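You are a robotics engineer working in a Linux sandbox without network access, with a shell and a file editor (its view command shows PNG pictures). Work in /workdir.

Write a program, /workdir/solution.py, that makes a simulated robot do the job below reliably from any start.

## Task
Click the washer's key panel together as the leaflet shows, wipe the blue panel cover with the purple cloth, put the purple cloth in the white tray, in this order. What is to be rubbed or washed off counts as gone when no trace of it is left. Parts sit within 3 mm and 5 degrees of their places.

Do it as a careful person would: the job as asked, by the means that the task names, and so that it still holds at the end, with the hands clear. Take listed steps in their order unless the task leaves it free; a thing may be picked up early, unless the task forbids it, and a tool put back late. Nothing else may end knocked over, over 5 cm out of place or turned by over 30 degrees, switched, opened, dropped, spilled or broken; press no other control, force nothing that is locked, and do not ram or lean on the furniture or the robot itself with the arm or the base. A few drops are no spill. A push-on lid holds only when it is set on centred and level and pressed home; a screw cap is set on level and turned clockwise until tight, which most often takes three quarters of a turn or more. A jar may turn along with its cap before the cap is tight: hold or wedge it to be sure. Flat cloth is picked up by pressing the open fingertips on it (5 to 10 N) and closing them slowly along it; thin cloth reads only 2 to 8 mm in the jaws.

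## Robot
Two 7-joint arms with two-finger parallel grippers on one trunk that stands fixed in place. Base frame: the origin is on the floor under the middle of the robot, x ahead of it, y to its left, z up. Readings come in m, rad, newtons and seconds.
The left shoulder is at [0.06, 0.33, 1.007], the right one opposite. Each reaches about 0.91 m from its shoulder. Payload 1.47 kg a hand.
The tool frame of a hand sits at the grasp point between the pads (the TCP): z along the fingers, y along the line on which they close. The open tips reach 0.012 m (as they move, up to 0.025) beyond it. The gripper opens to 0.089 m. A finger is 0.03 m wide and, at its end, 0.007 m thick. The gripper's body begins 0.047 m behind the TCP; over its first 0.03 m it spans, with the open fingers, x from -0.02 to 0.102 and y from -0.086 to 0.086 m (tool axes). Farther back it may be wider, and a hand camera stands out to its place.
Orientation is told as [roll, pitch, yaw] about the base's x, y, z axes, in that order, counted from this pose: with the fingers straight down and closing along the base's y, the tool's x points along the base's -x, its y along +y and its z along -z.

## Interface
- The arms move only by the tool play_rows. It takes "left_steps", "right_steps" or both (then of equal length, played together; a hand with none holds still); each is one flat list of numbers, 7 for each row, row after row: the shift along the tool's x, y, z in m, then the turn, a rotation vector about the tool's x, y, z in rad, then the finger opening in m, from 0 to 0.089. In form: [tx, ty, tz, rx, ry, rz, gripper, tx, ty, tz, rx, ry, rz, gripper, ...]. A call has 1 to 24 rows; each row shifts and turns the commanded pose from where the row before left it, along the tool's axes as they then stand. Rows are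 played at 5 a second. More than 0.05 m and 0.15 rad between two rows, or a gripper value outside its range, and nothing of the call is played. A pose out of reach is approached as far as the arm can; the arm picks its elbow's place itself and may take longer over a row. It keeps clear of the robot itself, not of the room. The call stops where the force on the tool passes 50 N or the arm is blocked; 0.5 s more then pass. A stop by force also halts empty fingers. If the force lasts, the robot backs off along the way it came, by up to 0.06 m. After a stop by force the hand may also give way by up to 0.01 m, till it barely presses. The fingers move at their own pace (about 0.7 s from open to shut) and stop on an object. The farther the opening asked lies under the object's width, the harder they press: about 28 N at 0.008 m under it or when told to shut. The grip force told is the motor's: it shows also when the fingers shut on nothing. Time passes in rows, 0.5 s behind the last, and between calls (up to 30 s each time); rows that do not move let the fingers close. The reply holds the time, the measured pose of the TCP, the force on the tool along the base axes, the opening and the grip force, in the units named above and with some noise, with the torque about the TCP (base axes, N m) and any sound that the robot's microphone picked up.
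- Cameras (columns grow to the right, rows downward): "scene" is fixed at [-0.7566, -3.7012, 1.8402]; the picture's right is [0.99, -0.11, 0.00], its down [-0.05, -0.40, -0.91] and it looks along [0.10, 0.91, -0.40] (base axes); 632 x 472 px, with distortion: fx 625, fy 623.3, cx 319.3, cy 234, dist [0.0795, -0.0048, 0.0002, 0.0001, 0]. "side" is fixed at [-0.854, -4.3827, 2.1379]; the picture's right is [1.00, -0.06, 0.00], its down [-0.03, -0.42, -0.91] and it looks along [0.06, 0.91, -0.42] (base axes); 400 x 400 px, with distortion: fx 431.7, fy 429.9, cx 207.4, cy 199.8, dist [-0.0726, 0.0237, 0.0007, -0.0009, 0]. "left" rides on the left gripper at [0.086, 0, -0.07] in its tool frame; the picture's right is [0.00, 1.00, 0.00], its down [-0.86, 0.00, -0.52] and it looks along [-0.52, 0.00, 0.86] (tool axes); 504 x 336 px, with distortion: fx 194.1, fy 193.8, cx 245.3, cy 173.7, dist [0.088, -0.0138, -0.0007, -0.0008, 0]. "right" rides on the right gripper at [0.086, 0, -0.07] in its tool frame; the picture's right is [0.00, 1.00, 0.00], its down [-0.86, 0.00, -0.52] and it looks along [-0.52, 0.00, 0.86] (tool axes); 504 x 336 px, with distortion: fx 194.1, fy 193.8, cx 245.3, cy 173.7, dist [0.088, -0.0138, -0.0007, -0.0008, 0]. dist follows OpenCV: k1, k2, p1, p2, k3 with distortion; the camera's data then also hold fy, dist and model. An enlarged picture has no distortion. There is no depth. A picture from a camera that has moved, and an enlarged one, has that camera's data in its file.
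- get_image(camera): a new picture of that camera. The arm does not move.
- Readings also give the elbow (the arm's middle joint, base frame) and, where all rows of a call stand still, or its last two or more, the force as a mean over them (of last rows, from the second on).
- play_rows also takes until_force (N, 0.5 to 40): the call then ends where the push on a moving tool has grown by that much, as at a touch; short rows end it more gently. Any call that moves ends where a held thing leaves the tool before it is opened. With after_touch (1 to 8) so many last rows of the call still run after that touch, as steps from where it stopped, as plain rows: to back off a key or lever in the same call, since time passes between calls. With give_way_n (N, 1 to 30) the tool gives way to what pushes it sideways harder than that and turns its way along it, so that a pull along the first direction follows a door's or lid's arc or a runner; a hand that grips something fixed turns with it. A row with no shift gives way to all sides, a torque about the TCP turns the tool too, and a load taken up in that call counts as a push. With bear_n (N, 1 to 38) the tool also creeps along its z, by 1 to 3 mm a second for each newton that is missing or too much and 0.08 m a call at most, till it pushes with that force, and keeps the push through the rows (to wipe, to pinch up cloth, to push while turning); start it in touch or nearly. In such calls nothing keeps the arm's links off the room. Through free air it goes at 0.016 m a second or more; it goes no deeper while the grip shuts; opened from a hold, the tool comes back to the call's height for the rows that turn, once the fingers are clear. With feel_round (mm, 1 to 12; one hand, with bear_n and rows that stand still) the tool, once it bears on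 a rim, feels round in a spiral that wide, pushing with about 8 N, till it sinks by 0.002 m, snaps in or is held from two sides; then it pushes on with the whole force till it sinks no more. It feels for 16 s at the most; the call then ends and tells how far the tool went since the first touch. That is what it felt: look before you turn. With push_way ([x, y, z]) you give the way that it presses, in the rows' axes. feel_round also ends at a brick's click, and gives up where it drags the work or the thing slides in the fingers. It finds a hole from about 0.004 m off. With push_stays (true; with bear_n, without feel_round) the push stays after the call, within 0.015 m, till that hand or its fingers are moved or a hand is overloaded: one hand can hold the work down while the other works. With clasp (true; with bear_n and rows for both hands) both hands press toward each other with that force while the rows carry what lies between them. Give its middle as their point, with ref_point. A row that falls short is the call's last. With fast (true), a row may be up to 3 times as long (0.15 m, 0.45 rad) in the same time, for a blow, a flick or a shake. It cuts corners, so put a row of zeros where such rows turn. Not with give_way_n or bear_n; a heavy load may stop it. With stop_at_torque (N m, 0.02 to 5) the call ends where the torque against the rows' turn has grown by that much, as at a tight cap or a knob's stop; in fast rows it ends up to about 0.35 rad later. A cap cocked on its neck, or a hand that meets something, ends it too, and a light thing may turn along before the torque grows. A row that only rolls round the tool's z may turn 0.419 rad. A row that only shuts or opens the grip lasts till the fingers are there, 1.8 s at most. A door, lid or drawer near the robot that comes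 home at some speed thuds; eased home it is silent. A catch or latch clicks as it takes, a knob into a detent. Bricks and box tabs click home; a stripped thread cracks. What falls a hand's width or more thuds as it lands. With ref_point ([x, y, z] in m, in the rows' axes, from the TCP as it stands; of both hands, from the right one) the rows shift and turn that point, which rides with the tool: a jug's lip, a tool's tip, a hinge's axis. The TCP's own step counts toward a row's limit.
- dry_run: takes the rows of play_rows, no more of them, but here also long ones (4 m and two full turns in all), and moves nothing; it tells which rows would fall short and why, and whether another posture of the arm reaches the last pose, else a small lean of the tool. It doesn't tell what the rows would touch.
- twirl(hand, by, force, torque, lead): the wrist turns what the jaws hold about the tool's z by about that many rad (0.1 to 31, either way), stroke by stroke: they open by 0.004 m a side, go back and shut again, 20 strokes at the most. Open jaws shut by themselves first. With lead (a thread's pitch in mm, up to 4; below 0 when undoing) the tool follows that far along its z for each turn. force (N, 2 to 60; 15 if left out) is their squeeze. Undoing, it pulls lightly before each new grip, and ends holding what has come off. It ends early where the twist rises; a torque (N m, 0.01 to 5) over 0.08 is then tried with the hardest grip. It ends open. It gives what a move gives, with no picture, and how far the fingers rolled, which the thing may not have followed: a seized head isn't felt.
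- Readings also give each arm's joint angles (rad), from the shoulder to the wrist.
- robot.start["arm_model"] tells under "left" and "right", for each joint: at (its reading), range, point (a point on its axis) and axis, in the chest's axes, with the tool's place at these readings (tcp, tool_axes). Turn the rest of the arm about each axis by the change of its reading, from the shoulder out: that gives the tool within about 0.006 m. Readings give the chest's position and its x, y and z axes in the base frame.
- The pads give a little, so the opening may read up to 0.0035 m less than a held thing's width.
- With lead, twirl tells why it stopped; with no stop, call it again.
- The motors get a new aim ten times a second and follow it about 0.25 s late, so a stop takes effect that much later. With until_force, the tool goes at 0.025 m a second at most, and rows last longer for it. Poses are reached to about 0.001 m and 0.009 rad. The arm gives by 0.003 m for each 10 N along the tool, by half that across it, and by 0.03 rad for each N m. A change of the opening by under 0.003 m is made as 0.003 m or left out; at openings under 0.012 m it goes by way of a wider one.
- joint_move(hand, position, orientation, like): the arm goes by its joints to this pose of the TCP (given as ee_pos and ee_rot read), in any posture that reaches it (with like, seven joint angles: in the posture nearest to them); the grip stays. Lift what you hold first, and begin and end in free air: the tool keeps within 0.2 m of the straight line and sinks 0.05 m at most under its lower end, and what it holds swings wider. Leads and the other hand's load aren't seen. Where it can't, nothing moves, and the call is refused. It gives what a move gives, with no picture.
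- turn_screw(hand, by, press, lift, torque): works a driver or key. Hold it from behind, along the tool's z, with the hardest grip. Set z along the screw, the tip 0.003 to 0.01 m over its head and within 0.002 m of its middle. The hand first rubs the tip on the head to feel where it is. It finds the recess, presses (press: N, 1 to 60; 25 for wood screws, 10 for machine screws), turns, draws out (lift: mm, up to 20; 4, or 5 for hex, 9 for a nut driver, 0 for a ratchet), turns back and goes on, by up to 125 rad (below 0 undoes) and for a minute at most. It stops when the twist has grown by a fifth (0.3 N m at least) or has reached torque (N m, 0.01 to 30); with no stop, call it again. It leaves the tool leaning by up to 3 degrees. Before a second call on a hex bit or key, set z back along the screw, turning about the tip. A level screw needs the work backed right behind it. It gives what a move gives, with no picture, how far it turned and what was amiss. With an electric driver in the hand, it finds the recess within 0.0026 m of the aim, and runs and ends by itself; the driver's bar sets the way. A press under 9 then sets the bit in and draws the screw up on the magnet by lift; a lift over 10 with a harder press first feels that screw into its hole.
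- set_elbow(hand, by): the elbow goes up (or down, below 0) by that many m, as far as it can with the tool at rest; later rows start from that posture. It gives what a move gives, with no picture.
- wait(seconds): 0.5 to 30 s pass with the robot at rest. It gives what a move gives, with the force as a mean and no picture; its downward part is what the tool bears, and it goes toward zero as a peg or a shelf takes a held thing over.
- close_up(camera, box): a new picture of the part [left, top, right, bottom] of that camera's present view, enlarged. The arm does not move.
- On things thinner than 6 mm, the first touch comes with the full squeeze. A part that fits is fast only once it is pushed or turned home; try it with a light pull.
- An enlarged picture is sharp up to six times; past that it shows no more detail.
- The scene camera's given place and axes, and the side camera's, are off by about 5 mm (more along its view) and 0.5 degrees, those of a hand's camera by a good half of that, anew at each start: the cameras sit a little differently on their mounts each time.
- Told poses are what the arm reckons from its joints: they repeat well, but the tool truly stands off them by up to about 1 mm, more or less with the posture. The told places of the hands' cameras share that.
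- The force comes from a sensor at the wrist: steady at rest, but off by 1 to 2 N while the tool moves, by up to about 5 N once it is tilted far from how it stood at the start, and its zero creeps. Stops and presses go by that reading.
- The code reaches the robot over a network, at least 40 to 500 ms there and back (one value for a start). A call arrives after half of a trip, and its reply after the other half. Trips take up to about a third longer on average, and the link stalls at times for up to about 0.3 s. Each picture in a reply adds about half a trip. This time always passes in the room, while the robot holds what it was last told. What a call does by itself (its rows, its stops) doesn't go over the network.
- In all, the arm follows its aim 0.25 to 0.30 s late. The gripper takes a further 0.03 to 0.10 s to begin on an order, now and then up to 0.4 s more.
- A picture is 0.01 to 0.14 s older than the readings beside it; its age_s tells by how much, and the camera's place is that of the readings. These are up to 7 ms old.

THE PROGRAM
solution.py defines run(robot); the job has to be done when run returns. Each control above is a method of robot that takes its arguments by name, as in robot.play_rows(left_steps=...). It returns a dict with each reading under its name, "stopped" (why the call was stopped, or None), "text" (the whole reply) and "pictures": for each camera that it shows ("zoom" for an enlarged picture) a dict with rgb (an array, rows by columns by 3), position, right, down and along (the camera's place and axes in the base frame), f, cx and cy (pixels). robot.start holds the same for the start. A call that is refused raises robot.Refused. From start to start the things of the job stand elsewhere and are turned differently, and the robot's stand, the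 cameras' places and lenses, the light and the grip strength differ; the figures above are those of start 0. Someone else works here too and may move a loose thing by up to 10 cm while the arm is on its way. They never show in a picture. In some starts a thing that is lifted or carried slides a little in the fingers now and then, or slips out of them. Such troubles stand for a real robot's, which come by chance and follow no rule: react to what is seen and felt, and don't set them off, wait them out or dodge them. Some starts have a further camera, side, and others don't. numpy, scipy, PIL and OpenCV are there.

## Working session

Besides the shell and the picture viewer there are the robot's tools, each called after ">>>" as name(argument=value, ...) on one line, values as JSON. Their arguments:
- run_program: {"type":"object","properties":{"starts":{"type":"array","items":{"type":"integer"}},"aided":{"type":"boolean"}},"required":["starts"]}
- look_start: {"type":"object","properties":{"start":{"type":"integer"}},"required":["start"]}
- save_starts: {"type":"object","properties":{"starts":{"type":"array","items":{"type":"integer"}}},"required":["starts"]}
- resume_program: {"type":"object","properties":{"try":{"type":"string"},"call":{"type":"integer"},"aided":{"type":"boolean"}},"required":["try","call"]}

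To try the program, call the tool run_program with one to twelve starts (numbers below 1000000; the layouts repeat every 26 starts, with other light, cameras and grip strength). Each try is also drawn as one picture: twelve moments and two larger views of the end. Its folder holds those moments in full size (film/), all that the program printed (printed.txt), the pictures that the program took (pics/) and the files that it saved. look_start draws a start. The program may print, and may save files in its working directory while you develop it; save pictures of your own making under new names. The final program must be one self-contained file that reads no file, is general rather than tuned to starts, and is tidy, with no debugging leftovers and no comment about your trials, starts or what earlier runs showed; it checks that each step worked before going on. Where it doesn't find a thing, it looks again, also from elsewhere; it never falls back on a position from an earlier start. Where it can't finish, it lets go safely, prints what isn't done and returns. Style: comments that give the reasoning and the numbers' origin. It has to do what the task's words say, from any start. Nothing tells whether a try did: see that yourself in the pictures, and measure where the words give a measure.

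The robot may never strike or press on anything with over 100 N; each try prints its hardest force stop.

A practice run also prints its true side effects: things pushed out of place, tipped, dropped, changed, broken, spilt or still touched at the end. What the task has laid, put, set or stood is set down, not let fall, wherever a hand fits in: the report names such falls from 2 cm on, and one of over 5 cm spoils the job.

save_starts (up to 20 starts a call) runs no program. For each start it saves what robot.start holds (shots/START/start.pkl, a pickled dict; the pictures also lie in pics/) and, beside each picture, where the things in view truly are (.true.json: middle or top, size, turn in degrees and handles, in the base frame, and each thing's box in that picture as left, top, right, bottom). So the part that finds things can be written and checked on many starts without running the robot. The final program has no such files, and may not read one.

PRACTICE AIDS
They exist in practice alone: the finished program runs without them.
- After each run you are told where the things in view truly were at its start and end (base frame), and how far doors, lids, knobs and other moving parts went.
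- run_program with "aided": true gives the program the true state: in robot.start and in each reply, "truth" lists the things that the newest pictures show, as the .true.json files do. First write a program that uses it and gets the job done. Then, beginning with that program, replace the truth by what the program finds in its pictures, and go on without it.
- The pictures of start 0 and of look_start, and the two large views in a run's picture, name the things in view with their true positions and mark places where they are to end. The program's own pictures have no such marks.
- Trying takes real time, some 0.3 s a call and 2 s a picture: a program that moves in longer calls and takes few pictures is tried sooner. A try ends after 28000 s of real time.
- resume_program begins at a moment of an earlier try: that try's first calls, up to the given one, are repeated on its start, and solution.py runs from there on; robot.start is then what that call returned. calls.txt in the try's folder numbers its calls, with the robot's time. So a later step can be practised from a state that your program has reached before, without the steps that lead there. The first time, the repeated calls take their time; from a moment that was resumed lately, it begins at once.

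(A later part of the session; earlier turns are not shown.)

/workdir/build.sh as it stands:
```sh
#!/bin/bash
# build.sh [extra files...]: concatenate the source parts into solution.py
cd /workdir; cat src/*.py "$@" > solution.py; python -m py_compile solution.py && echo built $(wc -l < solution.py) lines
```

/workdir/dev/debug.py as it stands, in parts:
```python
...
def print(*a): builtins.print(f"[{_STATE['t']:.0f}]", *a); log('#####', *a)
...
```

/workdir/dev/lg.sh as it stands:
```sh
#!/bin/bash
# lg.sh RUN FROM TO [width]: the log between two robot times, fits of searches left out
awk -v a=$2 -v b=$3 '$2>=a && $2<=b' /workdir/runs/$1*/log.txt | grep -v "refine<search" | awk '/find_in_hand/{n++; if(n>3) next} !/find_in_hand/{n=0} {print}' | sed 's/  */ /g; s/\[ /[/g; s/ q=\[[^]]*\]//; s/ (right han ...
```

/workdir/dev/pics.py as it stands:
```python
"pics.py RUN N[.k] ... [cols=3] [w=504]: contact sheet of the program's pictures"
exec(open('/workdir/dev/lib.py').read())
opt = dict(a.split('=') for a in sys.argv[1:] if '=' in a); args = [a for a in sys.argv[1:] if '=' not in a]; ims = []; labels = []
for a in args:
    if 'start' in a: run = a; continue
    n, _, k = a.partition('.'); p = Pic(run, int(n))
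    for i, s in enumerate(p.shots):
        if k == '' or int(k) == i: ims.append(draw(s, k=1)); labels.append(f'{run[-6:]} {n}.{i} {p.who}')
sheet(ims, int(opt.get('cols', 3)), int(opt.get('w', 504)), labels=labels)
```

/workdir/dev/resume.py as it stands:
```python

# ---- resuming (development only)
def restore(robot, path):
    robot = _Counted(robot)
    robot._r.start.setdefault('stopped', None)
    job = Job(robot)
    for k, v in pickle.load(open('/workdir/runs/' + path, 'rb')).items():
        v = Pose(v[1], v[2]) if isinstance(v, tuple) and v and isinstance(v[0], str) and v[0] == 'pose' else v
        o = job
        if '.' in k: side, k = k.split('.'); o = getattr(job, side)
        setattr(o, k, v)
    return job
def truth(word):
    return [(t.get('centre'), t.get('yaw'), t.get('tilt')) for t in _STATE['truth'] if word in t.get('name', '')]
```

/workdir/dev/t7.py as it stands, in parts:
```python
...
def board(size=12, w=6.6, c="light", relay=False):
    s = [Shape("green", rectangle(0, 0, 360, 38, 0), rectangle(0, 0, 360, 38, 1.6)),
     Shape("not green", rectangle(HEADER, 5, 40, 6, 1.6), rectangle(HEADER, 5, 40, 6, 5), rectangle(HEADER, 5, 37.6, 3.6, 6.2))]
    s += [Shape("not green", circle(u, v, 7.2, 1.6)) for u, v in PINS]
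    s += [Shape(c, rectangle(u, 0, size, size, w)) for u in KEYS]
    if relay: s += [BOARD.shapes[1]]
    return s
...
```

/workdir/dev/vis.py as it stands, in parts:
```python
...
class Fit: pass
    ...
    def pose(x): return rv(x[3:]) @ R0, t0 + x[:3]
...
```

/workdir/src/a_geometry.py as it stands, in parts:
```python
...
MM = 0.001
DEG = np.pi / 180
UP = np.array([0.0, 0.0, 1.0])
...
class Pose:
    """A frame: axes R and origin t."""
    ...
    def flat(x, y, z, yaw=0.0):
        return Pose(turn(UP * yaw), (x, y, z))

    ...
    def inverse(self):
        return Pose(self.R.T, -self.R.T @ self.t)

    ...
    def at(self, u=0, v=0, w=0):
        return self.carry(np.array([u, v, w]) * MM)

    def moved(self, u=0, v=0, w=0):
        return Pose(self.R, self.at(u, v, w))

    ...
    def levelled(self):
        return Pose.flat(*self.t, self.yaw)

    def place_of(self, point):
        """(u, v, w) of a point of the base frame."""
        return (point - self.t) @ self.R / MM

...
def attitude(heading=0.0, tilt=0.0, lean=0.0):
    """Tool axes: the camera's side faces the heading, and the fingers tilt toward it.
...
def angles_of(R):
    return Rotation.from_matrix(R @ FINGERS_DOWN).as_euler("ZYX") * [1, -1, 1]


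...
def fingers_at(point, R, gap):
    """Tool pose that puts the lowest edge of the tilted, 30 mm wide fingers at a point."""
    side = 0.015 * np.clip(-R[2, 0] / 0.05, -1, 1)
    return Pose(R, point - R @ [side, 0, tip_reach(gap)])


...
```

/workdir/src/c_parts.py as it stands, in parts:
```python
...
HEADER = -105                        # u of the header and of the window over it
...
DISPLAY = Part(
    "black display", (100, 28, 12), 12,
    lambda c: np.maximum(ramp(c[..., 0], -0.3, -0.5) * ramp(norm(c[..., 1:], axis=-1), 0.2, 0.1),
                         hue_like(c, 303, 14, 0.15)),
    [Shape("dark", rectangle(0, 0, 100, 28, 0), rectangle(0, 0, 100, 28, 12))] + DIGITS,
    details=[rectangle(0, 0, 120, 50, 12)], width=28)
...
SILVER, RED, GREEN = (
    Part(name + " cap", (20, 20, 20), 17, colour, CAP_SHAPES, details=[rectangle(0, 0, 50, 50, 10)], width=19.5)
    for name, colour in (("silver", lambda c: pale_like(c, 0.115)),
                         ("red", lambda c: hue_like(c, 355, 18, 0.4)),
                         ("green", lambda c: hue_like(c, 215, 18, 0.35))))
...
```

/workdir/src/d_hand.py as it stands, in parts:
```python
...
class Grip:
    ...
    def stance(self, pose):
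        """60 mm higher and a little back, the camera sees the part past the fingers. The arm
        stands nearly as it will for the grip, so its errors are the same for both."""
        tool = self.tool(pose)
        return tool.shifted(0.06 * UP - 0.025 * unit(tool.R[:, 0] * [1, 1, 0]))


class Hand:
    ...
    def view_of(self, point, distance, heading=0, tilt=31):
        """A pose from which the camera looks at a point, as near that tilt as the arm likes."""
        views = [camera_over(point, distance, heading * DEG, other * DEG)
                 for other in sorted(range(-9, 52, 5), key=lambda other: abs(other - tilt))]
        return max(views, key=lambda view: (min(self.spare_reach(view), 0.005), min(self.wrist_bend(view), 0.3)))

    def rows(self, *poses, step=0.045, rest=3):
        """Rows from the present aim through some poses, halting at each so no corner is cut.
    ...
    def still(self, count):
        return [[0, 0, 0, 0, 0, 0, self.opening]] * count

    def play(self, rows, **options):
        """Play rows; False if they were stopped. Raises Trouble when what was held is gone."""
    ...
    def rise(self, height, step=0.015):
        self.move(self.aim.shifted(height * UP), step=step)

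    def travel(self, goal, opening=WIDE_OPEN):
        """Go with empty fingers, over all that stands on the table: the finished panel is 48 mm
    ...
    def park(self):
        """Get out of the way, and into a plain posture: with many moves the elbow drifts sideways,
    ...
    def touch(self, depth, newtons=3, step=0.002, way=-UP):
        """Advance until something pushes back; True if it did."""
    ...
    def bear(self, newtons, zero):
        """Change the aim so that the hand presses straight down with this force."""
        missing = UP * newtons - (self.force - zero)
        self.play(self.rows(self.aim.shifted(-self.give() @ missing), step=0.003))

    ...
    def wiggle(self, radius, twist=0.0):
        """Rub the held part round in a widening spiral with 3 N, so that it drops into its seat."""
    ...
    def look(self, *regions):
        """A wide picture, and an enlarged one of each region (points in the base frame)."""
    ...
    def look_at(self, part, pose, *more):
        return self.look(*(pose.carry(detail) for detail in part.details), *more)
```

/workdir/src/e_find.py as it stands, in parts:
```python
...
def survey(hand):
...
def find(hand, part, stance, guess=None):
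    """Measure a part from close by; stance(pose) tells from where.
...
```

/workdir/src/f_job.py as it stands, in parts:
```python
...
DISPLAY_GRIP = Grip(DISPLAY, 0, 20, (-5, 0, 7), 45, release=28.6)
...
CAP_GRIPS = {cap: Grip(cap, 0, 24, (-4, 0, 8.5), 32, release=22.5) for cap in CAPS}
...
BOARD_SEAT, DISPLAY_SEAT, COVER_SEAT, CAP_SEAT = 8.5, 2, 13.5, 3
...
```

View /workdir/pics/a.png

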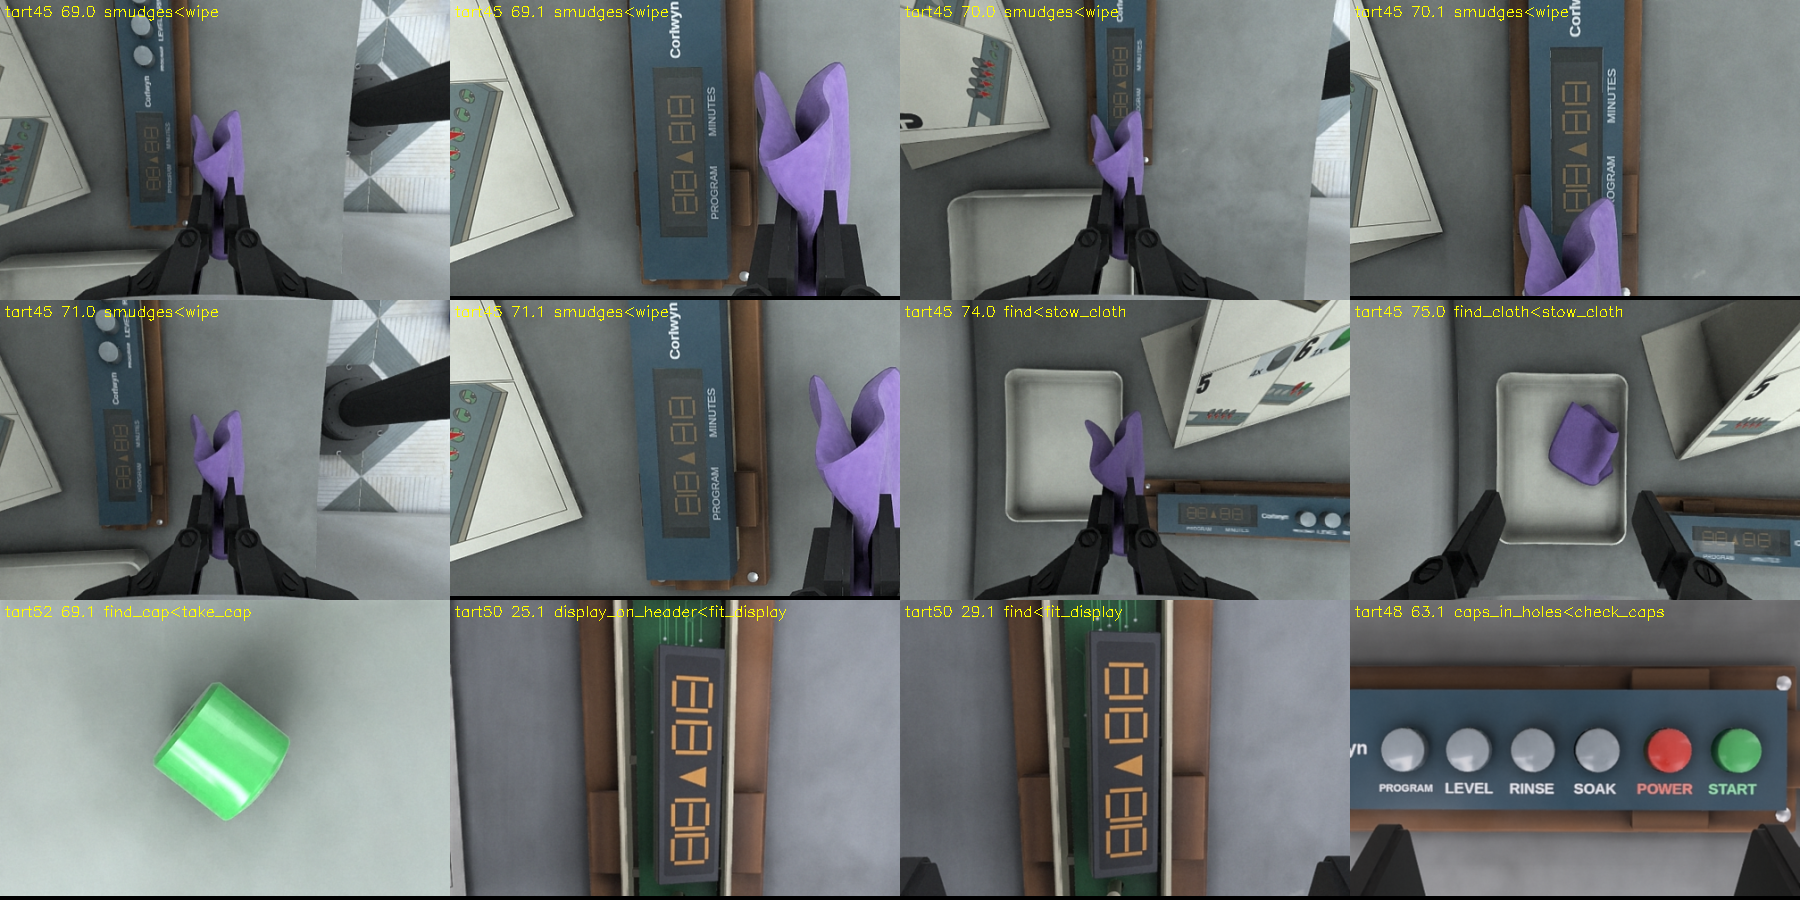

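```bash
cd /workdir && cat dev/ex24.py; grep PIC runs/029_start40/log.txt | tail -22; dev/lg.sh 030_start47 30 69 170 | grep -v "R travel\|L travel" | head -24
```

```text
def run(robot):
    job = restore(robot, '028_start40/' + 'state_180.pkl')
    h = job.right
    rng = np.random.default_rng(1)
    # drops from the carrying heights, by opening the jaws on the way
    for k, (part, x, y, w) in enumerate(((RED, 0.60, -0.05, 48), (GREEN, 0.66, 0.0, 48), (SILVER, 0.66, -0.09, 48), (SILVER, 0.58, 0.03, 25), (SILVER, 0.6, -0.12, 25), (SILVER, 0.715, -0.03, 48))):
        for shot in survey(h):
            leads = [l for l in sight(part, shot, h.table, 8) if l.t[1] < -0.14 and l.t[0] < 0.72]
            break
        lead = Pose.flat(*leads[0].t, -15*DEG)
        h.travel(CAP_GRIPS[part].stance(lead)); shots = h.look_at(part, lead)
        cap = Fit(part.shapes, lead, shots[1:], (5, 5, 0.3, 0.05, 0.05, 0.05)).pose.levelled()
        h.take(cap, CAP_GRIPS[part])
        goal = Pose.flat(x, y, h.table + w*MM)
        way = unit((goal.t - cap.t) * [1, 1, 0])
        carry(h, goal.shifted(-0.07*way))
        rows = h.rows(h.tool_for(goal.shifted(0.03*way)), step=0.02)
        for r in range(3, len(rows)): rows[r] = list(rows[r][:6]) + [0.03]
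        h.part = None; h.opening = 0.03; h.play(rows)
        h.travel(h.view_of(np.array([0.64, -0.05, h.table]), 0.27)); h.look()
        print(k, part.name, (x, y, w), [t for t in truth(part.name.split()[0] + ' key') if t[0][1] > -0.15])
   2  262.8 PIC 1 right survey<run []
   5  265.0 PIC 2 right run<<module> [(332, 504)]
  13  277.7 PIC 3 right run<<module> []
  15  280.0 PIC 4 right survey<run []
  18  282.2 PIC 5 right run<<module> [(332, 504)]
  26  297.2 PIC 6 right run<<module> []
  28  299.5 PIC 7 right survey<run []
  31  301.9 PIC 8 right run<<module> [(332, 504)]
  39  316.2 PIC 9 right run<<module> []
  41  318.5 PIC 10 right survey<run []
  44  320.5 PIC 11 right run<<module> [(332, 504)]
  53  336.6 PIC 12 right run<<module> []
  55  338.9 PIC 13 right survey<run []
  58  340.9 PIC 14 right run<<module> [(332, 504)]
  67  355.1 PIC 15 right run<<module> []
  69  357.4 PIC 16 right survey<run []
  72  359.6 PIC 17 right run<<module> [(332, 504)]
  80  372.9 PIC 18 right run<<module> []
 24 35.5 PIC 7 right survey<calibrate []
 26 41.2 PIC 8 right survey<calibrate []
 29 46.3 PIC 9 right calibrate<insist [(332, 504)]
 29 46.3 fit cover calibrate<insist [559.3 7.3 739.5] [5.3 0.1 -87.8] moved [5.6 0.4 -3. ] [5.3 0.1 -0. ] share 0.56 weak 0.00 n 712
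 32 53.1 PIC 10 right calibrate<insist [(332, 504)]
 32 53.1 fit cover calibrate<insist [558.8 8.9 740.8] [1.5 0.4 -87.9] moved [4. -0.1 -1.6] [1.5 0.4 -0.2] share 0.60 weak 0.00 n 702
 35 59.5 PIC 11 right calibrate<insist [(332, 504)]
 35 59.5 fit cover calibrate<insist [557. 11. 739.9] [2.3 -0.2 -87.8] moved [1.8 -1.7 -2.5] [2.3 -0.2 -0. ] share 0.63 weak 0.00 n 839
 35 59.5 fit cover calibrate<insist [554.9 42.2 737.8] [-0.4 0.1 -87.8] moved [-0. -0.1 0. ] [-0.4 0.1 -0. ] share 0.97 weak 0.89 n 1220
 38 63.9 PIC 12 right calibrate<insist [(332, 504)]
 38 63.9 fit cover calibrate<insist [554.1 11.1 738.2] [0.6 -0.4 -87.7] moved [1.5 -4.7 -4.2] [0.6 -0.4 0.1] share 0.65 weak 0.00 n 862
 38 63.9 fit cover calibrate<insist [552.2 41.5 737.1] [-0.3 -0. -87.9] moved [-0. -0. -0.] [-0.3 -0. 0. ] share 0.98 weak 0.92 n 1235
 41 68.0 PIC 13 right calibrate<insist [(332, 504)]
 41 68.0 fit cover calibrate<insist [553.4 10.9 739.1] [3.8 -0.2 -87.8] moved [1.7 -5.4 -3.3] [3.8 -0.2 -0.1] share 0.60 weak 0.00 n 776
 41 68.0 fit cover calibrate<insist [551.4 41.6 738. ] [-0.7 0. -87.8] moved [-0. -0.1 -0. ] [-0.7 0. 0. ] share 0.99 weak 0.93 n 1210
 41 68.0 ##### the cover was not seen from enough sides: once more
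```

```bash
cd /workdir && tail -2 runs/029_start40/calls.txt && cat > dev/ex25.py <<'EOF'
def run(robot):
    job = restore(robot, '028_start40/' + 'state_180.pkl')
    h = job.right
    for shot in survey(h): break
    h.travel(h.view_of(np.array([0.66, 0.0, h.table]), 0.32)); h.look()
    for x, y in ((0.612,-0.054), (0.644,-0.007), (0.698,-0.031), (0.64,-0.097), (0.668,-0.125), (0.605,0.005)):
        lead = Pose.flat(x, y, h.table)
        h.travel(CAP_GRIPS[SILVER].stance(lead)); h.look_at(SILVER, lead)
    print([t for t in _STATE['truth'] if 'cap' in t['name']])
    # which tilts the arm follows at the spot for standing caps up
    for heading in (90, 0, -60):
        for tilt in (-20, 55, 65):
            try:
                h.travel(fingers_at(np.array([0.6, -0.02, h.table + 0.07]), attitude(heading*DEG, tilt*DEG), 0.02), 0.02)
            except Trouble as t: print(heading, tilt, t)
    h.park()
EOF
./build.sh dev/debug.py dev/resume.py dev/ex25.py
```

```text
259 372.9 s play_rows
260 373.0 s get_image
built 1517 lines
```

>>> resume_program(try="runs/029_start40", call=260, aided=true)

```text
start 40: the program ran to its end; ended at 427 s after 36 calls; force stops 0; side effects: none; picture: runs/031_start40/film.png
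truly, at the start (base frame, m): green circuit board middle [0.658, 0.096, 0.747], turned -90.0 degrees; black display block middle [0.733, -0.302, 0.746], turned -97.0 degrees; blue panel cover middle [0.576, 0.07, 0.747], turned -85.0 degrees; silver key cap middle [0.605, -0.159, 0.75], turned 157.0 degrees; silver key cap middle [0.67, -0.217, 0.75], turned -154.0 degrees; silver key cap middle [0.661, -0.39, 0.75], turned 177.0 degrees; silver key cap middle [0.638, -0.27, 0.75], turned 169.0 degrees; red key cap middle [0.561, -0.188, 0.75], turned 175.0 degrees; green key cap middle [0.644, -0.338, 0.75], turned -163.0 degrees; purple cloth middle [0.62, 0.382, 0.743], its own corners [[0.53, 0.426, 0.742], [0.531, 0.425, 0.745], [0.71, 0.421, 0.745], [0.709, 0.424, 0.742]], 56% lying open; panel tray top [0.86, 0.385, 0.744], turned -90.0 degrees; beige panel shell middle [0.76, 0.05, 0.764], turned -90.0 degrees
truly, at the end (base frame, m): green circuit board middle [0.761, 0.048, 0.767], turned -90.0 degrees; black display block middle [0.761, 0.153, 0.769], turned -90.0 degrees; blue panel cover middle [0.761, 0.049, 0.772], turned -90.0 degrees; silver key cap middle [0.698, -0.031, 0.75], turned 169.0 degrees; silver key cap middle [0.64, -0.097, 0.75], turned 66.0 degrees; silver key cap middle [0.668, -0.125, 0.75], turned -160.0 degrees; silver key cap middle [0.605, 0.005, 0.75], turned -104.0 degrees; red key cap middle [0.612, -0.054, 0.75], turned -172.0 degrees; green key cap middle [0.644, -0.007, 0.75], turned -154.0 degrees; purple cloth middle [0.62, 0.382, 0.743], its own corners [[0.53, 0.426, 0.742], [0.531, 0.425, 0.745], [0.71, 0.421, 0.745], [0.709, 0.424, 0.742]], 56% lying open; panel tray top [0.86, 0.385, 0.744], turned -90.0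 degrees; beige panel shell middle [0.761, 0.049, 0.764], turned -90.0 degrees; white tray middle [0.86, 0.385, 0.755], turned -90.0 degrees
[389] [{'name': 'silver key cap', 'centre': [0.698, -0.031, 0.75], 'size': [0.02, 0.02, 0.02], 'yaw': 169.0, 'tilt': 0, 'foot_top_z': [0.74, 0.76]}, {'name': 'silver key cap', 'centre': [0.64, -0.097, 0.75], 'size': [0.02, 0.02, 0.02], 'yaw': 66.0, 'tilt': 180, 'foot_top_z': [0.74, 0.76]}, {'name': 'silver key cap', 'centre': [0.668, -0.125, 0.75], 'size': [0.02, 0.02, 0.02], 'yaw': -160.0, 'tilt': 91, 'foot_top_z': [0.738, 0.762]}, {'name': 'silver key cap', 'centre': [0.605, 0.005, 0.75], 'size': [0.02, 0.02, 0.02], 'yaw': -104.0, 'tilt': 91, 'foot_top_z': [0.736, 0.763]}, {'name': 'red key cap', 'centre': [0.612, -0.054, 0.75], 'size': [0.02, 0.02, 0.02], 'yaw': -172.0, 'tilt': 0, 'foot_top_z': [0.74, 0.76]}, {'name': 'green key cap', 'centre': [0.644, -0.007, 0.75], 'size': [0.02, 0.02, 0.02], 'yaw': -154.0, 'tilt': 0, 'foot_top_z': [0.74, 0.76]}]
```

```bash
cd /workdir && python dev/pics.py 031_start40 2 3.1 4.1 5.1 5.0 6.1 7.1 8.1 cols=4 w=450; grep "R travel" runs/031_start40/log.txt | tail -9 | cut -c1-260
```

```text
  23  393.7 R travel<run n=20 p=[600.4 -25.4 840. ] a=[ 90.  -19.9   0.4] d=[0.4 0.1 0.3] gap=19.5 F=[ 0.6 -0.5  0.1] q=[ 0.6  0.8  0.   1.2 -0.3  1.3 -0.9] e=-0.19
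  24  396.9 R travel<run n=13 p=[600.3 -32.2 838.1] a=[90.5 54.6 -0.2] d=[ 0.3 -0.3  0.4] gap=19.5 F=[0.2 0.  0.6] q=[-0.3  0.7  0.7  1.8  0.8  0.7 -2.1] e=-0.37
  25  398.5 R travel<run n=5 p=[600.1 -36.2 834.8] a=[90.1 64.9 -0.2] d=[ 0.1  0.1 -0.4] gap=19.5 F=[ 0.1 -0.2  0.8] q=[-0.4  0.8  0.8  1.8  1.   0.7 -2.2] e=-0.40
  27  404.7 R travel<run n=25 p=[594.  -20.2 839.8] a=[  0.2 -20.1   0.1] d=[-0.5 -0.2  0.1] gap=19.5 F=[ 0.6 -0.3  0.4] q=[ 0.6  1.  -0.3  0.9  0.3  1.6  0.4] e=-0.19
  28  407.9 R travel<run n=13 p=[588.2 -19.8 837.9] a=[-0.4 55.   0.3] d=[0.1 0.2 0.2] gap=19.5 F=[ 1.  -0.1  0.2] q=[ 1.7  0.9 -1.1  2.2  0.1 -0.3  1. ] e=-0.07
  29  409.4 R travel<run n=5 p=[583.9 -20.3 835.1] a=[-0.1 64.9  0.1] d=[ 0.2 -0.3 -0.1] gap=19.5 F=[ 1.  -0.1  0.3] q=[ 1.8  1.2 -1.1  2.3  0.3 -0.4  1.1] e=-0.05
  32  417.6 R travel<run n=14 p=[596.8 -15.2 839.1] a=[-60.1 -20.2  -0.1] d=[-0.4 -0.  -0.6] gap=19.5 F=[ 0.6 -0.5  0.5] q=[0.4 0.7 0.1 1.5 0.4 1.1 1.3] e=-0.24
  33  420.8 R travel<run n=13 p=[593.6  -9.8 837.2] a=[-59.7  55.   -0.1] d=[-0.5 -0.1 -0.5] gap=19.5 F=[ 0.9 -0.1  0.2] q=[ 1.1  1.  -0.4  1.3 -0.6  1.3  2.1] e=-0.10
  34  422.4 R travel<run n=5 p=[591.5  -6.1 835.3] a=[-60.4  64.9   0.3] d=[-0.3 -0.2  0.1] gap=19.5 F=[ 1.2 -0.1 -0.3] q=[ 1.2  1.1 -0.5  1.2 -0.6  1.4  2.1] e=-0.08
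```

View /workdir/pics/a.png

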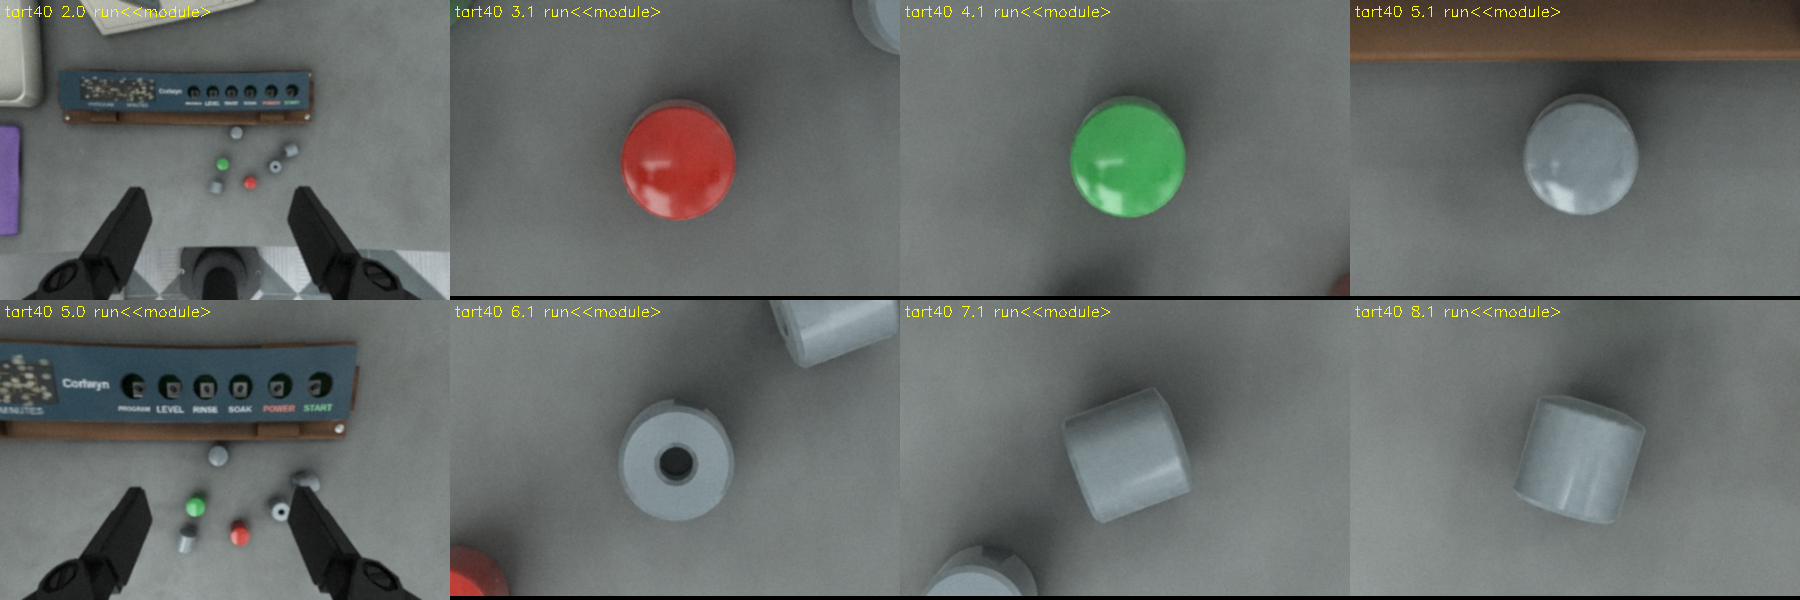

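```bash
cd /workdir && ls runs/030_start50/*.pkl runs/030_start46/*.pkl && sed -n '115,118p' runs/030_start50/calls.txt && cat > dev/ex26.py <<'EOF'
def drag(hand, pose, goal, w, spread, newtons=4):
    R = pose.levelled().R @ attitude(90*DEG, 30*DEG)
    if abs(angles_of(R)[0]) > 90*DEG: R = pose.levelled().R @ attitude(-90*DEG, 30*DEG)
    hand.travel(fingers_at(pose.at(w=w) + 0.012*UP, R, spread), spread)
    hand.play(hand.still(1))
    zero = hand.force
    hand.touch(0.02, 2, 0.001)
    hand.play(hand.still(2))
    hand.bear(newtons, zero)
    change = goal.levelled() @ Pose.flat(*pose.t[:2], goal.t[2], pose.yaw).inverse()
    hand.play(hand.rows(change @ hand.aim, step=0.002))
    return zero

def run(robot):
    import glob
    job = restore(robot, '030_start50/state_' + str(max(int(p.split('_')[-1][:-4]) for p in glob.glob('/workdir/runs/030_start50/state_*'))) + '.pkl')
    h = job.left
    seat = job.board.moved(HEADER, 0, DISPLAY_SEAT)
    for k in range(4):
        d = find(h, DISPLAY, DISPLAY_GRIP.stance, seat)
        print(k, seat.place_of(d.t), (d.yaw - seat.yaw)/DEG, d.slant/DEG, truth('display'))
        if k == 3: break
        drag(h, d, seat, 12, 0.05)
        if k == 1: h.wiggle(2*MM, 1*DEG)
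        h.rise(0.02)
EOF
./build.sh dev/debug.py dev/resume.py dev/ex26.py
```

```text
runs/030_start46/state_22.pkl
runs/030_start46/state_3.pkl
runs/030_start46/state_43.pkl
runs/030_start46/state_66.pkl
runs/030_start50/state_22.pkl
runs/030_start50/state_3.pkl
runs/030_start50/state_41.pkl
runs/030_start50/state_64.pkl
115 174.5 s play_rows
116 176.1 s play_rows
117 178.0 s play_rows
118 179.6 s play_rows
built 1526 lines
```

>>> resume_program(try="runs/030_start50", call=96, aided=true)

```text
start 50: the program crashed; ended at 311 s after 84 calls; force stops 0; side effects: none; picture: runs/032_start50/film.png
truly, at the start (base frame, m): green circuit board middle [0.656, 0.029, 0.747], turned -90.0 degrees; black display block middle [0.742, -0.298, 0.746], turned -110.0 degrees; blue panel cover middle [0.592, 0.101, 0.747], turned -90.0 degrees; silver key cap middle [0.63, -0.264, 0.75], turned 168.0 degrees; silver key cap middle [0.537, -0.127, 0.75], turned -163.0 degrees; silver key cap middle [0.589, -0.309, 0.75], turned 158.0 degrees; silver key cap middle [0.551, -0.208, 0.75], turned -165.0 degrees; red key cap middle [0.614, -0.216, 0.75], turned -178.0 degrees; green key cap middle [0.676, -0.189, 0.75], turned 158.0 degrees; purple cloth middle [0.62, 0.382, 0.743], its own corners [[0.53, 0.426, 0.742], [0.531, 0.425, 0.745], [0.71, 0.421, 0.745], [0.709, 0.424, 0.742]], 56% lying open; panel tray top [0.86, 0.385, 0.744], turned -90.0 degrees; beige panel shell middle [0.76, 0.05, 0.764], turned -90.0 degrees
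truly, at the end (base frame, m): green circuit board middle [0.761, 0.049, 0.767], turned -90.0 degrees; black display block middle [0.757, 0.156, 0.772], turned -89.0 degrees; blue panel cover middle [0.592, 0.101, 0.747], turned -90.0 degrees; silver key cap middle [0.63, -0.264, 0.75], turned 168.0 degrees; silver key cap middle [0.537, -0.127, 0.75], turned -163.0 degrees; silver key cap middle [0.589, -0.309, 0.75], turned 158.0 degrees; silver key cap middle [0.551, -0.208, 0.75], turned -165.0 degrees; red key cap middle [0.614, -0.216, 0.75], turned -178.0 degrees; green key cap middle [0.676, -0.189, 0.75], turned 158.0 degrees; purple cloth middle [0.62, 0.382, 0.743], its own corners [[0.53, 0.426, 0.742], [0.531, 0.425, 0.745], [0.71, 0.421, 0.745], [0.709, 0.424, 0.742]], 56% lying open; beige panel shell middle [0.761, 0.049, 0.764], turned -90.0 degrees; white tray middle [0.86, 0.385, 0.755], turned -90.0 degrees
[180] 0 [-4.56 -4.89  3.48] -0.9150143831878195 7.185599299897472 [([0.755, 0.159, 0.771], -91.0, 14)]
[198] 1 [-2.55 -1.86  3.33] 0.18795808726420996 5.954494331647505 [([0.758, 0.157, 0.772], -90.0, 16)]
[246] 2 [-0.61 -3.64  3.35] 1.18966171622487 7.087141522554225 [([0.756, 0.155, 0.772], -89.0, 14)]
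Traceback (most recent call last):
  File "solution.py", line 1521, in run
    d = find(h, DISPLAY, DISPLAY_GRIP.stance, seat)
  File "solution.py", line 925, in find
    raise Trouble(f"the {part.name} is not to be found within the {hand.side} hand's reach")
<run_path>.Trouble: the black display is not to be found within the left hand's reach
```

```bash
cd /workdir && dev/lg.sh 032_start50 141 200 200 | grep -v "travel" | head -40; grep -c . runs/032_start50/log.txt; grep "PIC" runs/032_start50/log.txt | awk '{print $2,$4,$6,$7}' | tr '\n' ';'
```

```text
 3 142.5 PIC 1 left find<run [(332, 504)]
 3 142.5 fit display refine<find [764.7 154.1 782.6] [26.9 -19.6 -90.9] moved [1.6 6.3 20.2] [26.9 -19.6 -1.2] share 0.35 weak 0.00 n 303
 6 146.0 PIC 2 left find<run [(332, 504)]
 6 146.0 fit display refine<find [751. 159.9 766.6] [-3.9 0.5 -90.5] moved [0.4 -3.1 1.5] [-15.7 0.1 0.2] share 0.60 weak 0.37 n 528
 6 146.0 fit display refine<find [751.9 159.8 766.2] [0. -0. -90.6] moved [-0. 0.1 -0.3] [0. -0. -0.2] share 0.57 weak 0.19 n 500
 8 152.9 PIC 3 left survey<leads []
 11 159.0 PIC 4 left find<run [(332, 504)]
 11 159.0 fit display refine<find [770.6 167. 750.3] [9.4 -20.7 -93.9] moved [1.8 5.4 12.2] [8. -28.9 -6.3] share 0.20 weak 0.00 n 173
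 13 166.0 PIC 5 left survey<leads []
 15 170.9 PIC 6 left survey<leads []
 18 176.0 PIC 7 left find<run [(332, 504)]
 18 176.0 fit display refine<find [750.7 156.6 769.9] [-3.2 7.1 -89.5] moved [-4.2 -1.5 -4.2] [-13.5 10.9 0.2] share 0.41 weak 0.17 n 360
 18 176.0 fit display refine<find [751.2 155.1 770.9] [-0. -0. -90.6] moved [0. -0.2 1.1] [-0. -0. -1.1] share 0.38 weak 0.21 n 334
 21 179.7 PIC 8 left find<run [(332, 504)]
 21 179.7 fit display refine<find [753.5 160.2 765.8] [7.2 0.5 -90.6] moved [-0.1 1.7 -0.5] [7.2 0.5 0. ] share 0.63 weak 0.35 n 556
 21 179.7 fit display refine<find [752.1 160.1 766.2] [0. -0. -90.4] moved [0.1 0.1 0.4] [0. -0. 0.2] share 0.61 weak 0.35 n 518
 21 179.7 ##### 0 [-4.56 -4.89 3.48] -0.9150143831878195 7.185599299897472 [([0.755, 0.159, 0.771], -91.0, 14)]
 23 185.0 L drag<run n=1 p=[753.9 160.1 816.8] a=[-0.7 30.2 0.1] d=[0.1 -0. 0. ] gap=50.0 F=[0. 0.1 -0.2] e=0.23
 24 188.5 L touch<drag n=20 p=[754.3 160.5 804.5] a=[-0.7 30.2 0.1] d=[0. 0. 0.] gap=50.0 F=[-0.4 0.5 0.7] e=0.23 stopped in row 15
 25 189.5 L drag<run n=2 p=[754.2 160.5 804.5] a=[-0.7 30.2 0.1] d=[-0.1 0. 0. ] gap=50.0 F=[-0.1 0.5 0.2] e=0.23
 26 191.1 L bear<drag n=5 p=[753.9 160.6 804.4] a=[-0.6 30.4 -0. ] d=[0.8 -0.5 3.4] gap=50.0 F=[0.2 0.5 3.6] e=0.23
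 27 193.1 L drag<run n=7 p=[757.2 156.6 804.7] a=[0.1 29.9 0. ] d=[-0.8 0.1 3.7] gap=50.4 F=[-3.1 1.6 6. ] e=0.23
 28 194.7 L rise<run n=5 p=[757.6 155.8 821.3] a=[0.2 29.9 0.1] d=[-0.4 -0.7 0.3] gap=50.0 F=[-0.2 0.6 0.1] e=0.23
 31 198.5 PIC 9 left find<run [(332, 504)]
 31 198.5 fit display refine<find [756.6 158.2 765.7] [6. -0.1 -89.5] moved [-2.5 -1.9 3.3] [6. -0.1 0.2] share 0.60 weak 0.33 n 528
 31 198.5 fit display refine<find [755.4 158.1 766.3] [0.1 -0.1 -89.5] moved [0.2 0. 0.8] [0.1 -0.1 0. ] share 0.56 weak 0.31 n 481
 31 198.5 ##### 1 [-2.55 -1.86 3.33] 0.18795808726420996 5.954494331647505 [([0.758, 0.157, 0.772], -90.0, 16)]
426
142.5 1 find<run [(332,;146.0 2 find<run [(332,;152.9 3 survey<leads [];159.0 4 find<run [(332,;166.0 5 survey<leads [];170.9 6 survey<leads [];176.0 7 find<run [(332,;179.7 8 find<run [(332,;198.5 9 find<run [(332,;223.2 10 find<run [(332,;228.5 11 survey<leads [];232.7 12 survey<leads [];237.7 13 survey<leads [];243.0 14 find<run [(332,;246.3 15 find<run [(332,;267.6 16 find<run [(332,;274.6 17 survey<leads [];280.4 18 find<run [(332,;287.5 19 survey<leads [];292.2 20 survey<leads [];297.1 21 find<run [(332,;300.2 22 find<run [(332,;306.9 23 survey<leads [];311.1 24 survey<leads [];
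```

```bash
cd /workdir && python dev/pics.py 032_start50 1.1 8.1 9.1 15.1 16.1 22.1 cols=3 w=600; grep -v "refine<search" runs/032_start50/log.txt | awk '$2>198 && $2<268' | grep "drag\|wiggle" | sed 's/ q=\[[^]]*\]//; s/  */ /g' | cut -c1-170
```

```text
 32 202.9 L travel<drag n=18 p=[757.1 158.4 817.1] a=[ 0.5 29.9 -0.1] d=[0.1 0.1 0.4] gap=50.0 F=[-0.1 0.5 0. ] e=0.24
 33 203.7 L drag<run n=1 p=[757.1 158.5 817. ] a=[ 0.5 29.9 -0.1] d=[0. 0.2 0.1] gap=50.0 F=[-0.2 0.4 0. ] e=0.24
 34 207.1 L touch<drag n=20 p=[757.3 158.3 804.8] a=[ 0.5 29.9 -0.1] d=[0. 0. 0.] gap=50.0 F=[-0.3 0.4 0.5] e=0.23 stopped in row 14
 35 208.1 L drag<run n=2 p=[757.4 158.4 804.8] a=[ 0.5 29.9 -0.1] d=[0.1 0.1 0. ] gap=50.0 F=[-0.2 0.4 0.3] e=0.23
 36 209.7 L bear<drag n=5 p=[757.3 158.3 804.8] a=[ 0.5 30.2 -0.1] d=[ 1.2 -0.3 3.6] gap=50.0 F=[-0.2 0.6 4.6] e=0.23
 37 211.3 L drag<run n=5 p=[759.4 156.5 805.9] a=[ 0.6 30.3 -0.3] d=[1.4 0.4 4.7] gap=50.4 F=[-0.9 1.4 5.7] e=0.23
 38 216.5 L wiggle<run n=23 p=[757.1 156.1 805.9] a=[ 0.3 30.7 -0.2] d=[ 2.1 -0.2 7.6] gap=50.4 F=[-0.2 0.9 8.4] e=0.23
 39 217.8 L wiggle<run n=4 p=[756.9 156.3 805.8] a=[ 0.3 30.7 -0.2] d=[-0.2 0.2 -0.1] gap=50.0 F=[-0.1 0.4 0. ] e=0.23
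 56 253.9 L travel<drag n=18 p=[755.3 156.6 817. ] a=[ 1.3 30.2 0.1] d=[0.3 0.3 0.3] gap=50.0 F=[-0.2 0.2 -0.2] e=0.25
 57 254.7 L drag<run n=1 p=[755.3 156.6 817. ] a=[ 1.3 30.1 0.1] d=[0.1 0.1 0.2] gap=50.0 F=[-0.2 0.1 -0.2] e=0.25
 58 258.1 L touch<drag n=20 p=[755.3 156.1 804.6] a=[ 1.3 30.1 0.1] d=[0. 0. 0.] gap=50.0 F=[-0.3 0.4 0.3] e=0.25 stopped in row 14
 59 259.1 L drag<run n=2 p=[755.4 156. 804.6] a=[ 1.3 30.1 0.1] d=[ 0.1 -0.1 0. ] gap=50.0 F=[0.1 0.2 0.1] e=0.25
 60 260.7 L bear<drag n=5 p=[754.8 156.2 804.4] a=[ 1.2 30.3 0.1] d=[ 0.5 -0.3 3.3] gap=50.0 F=[-0.7 -0.3 3.3] e=0.25
 61 262.2 L drag<run n=5 p=[758.6 156.1 805.8] a=[ 0.5 30.3 -0.3] d=[0.6 0.2 4.7] gap=50.4 F=[-1.5 0.7 6. ] e=0.26
```

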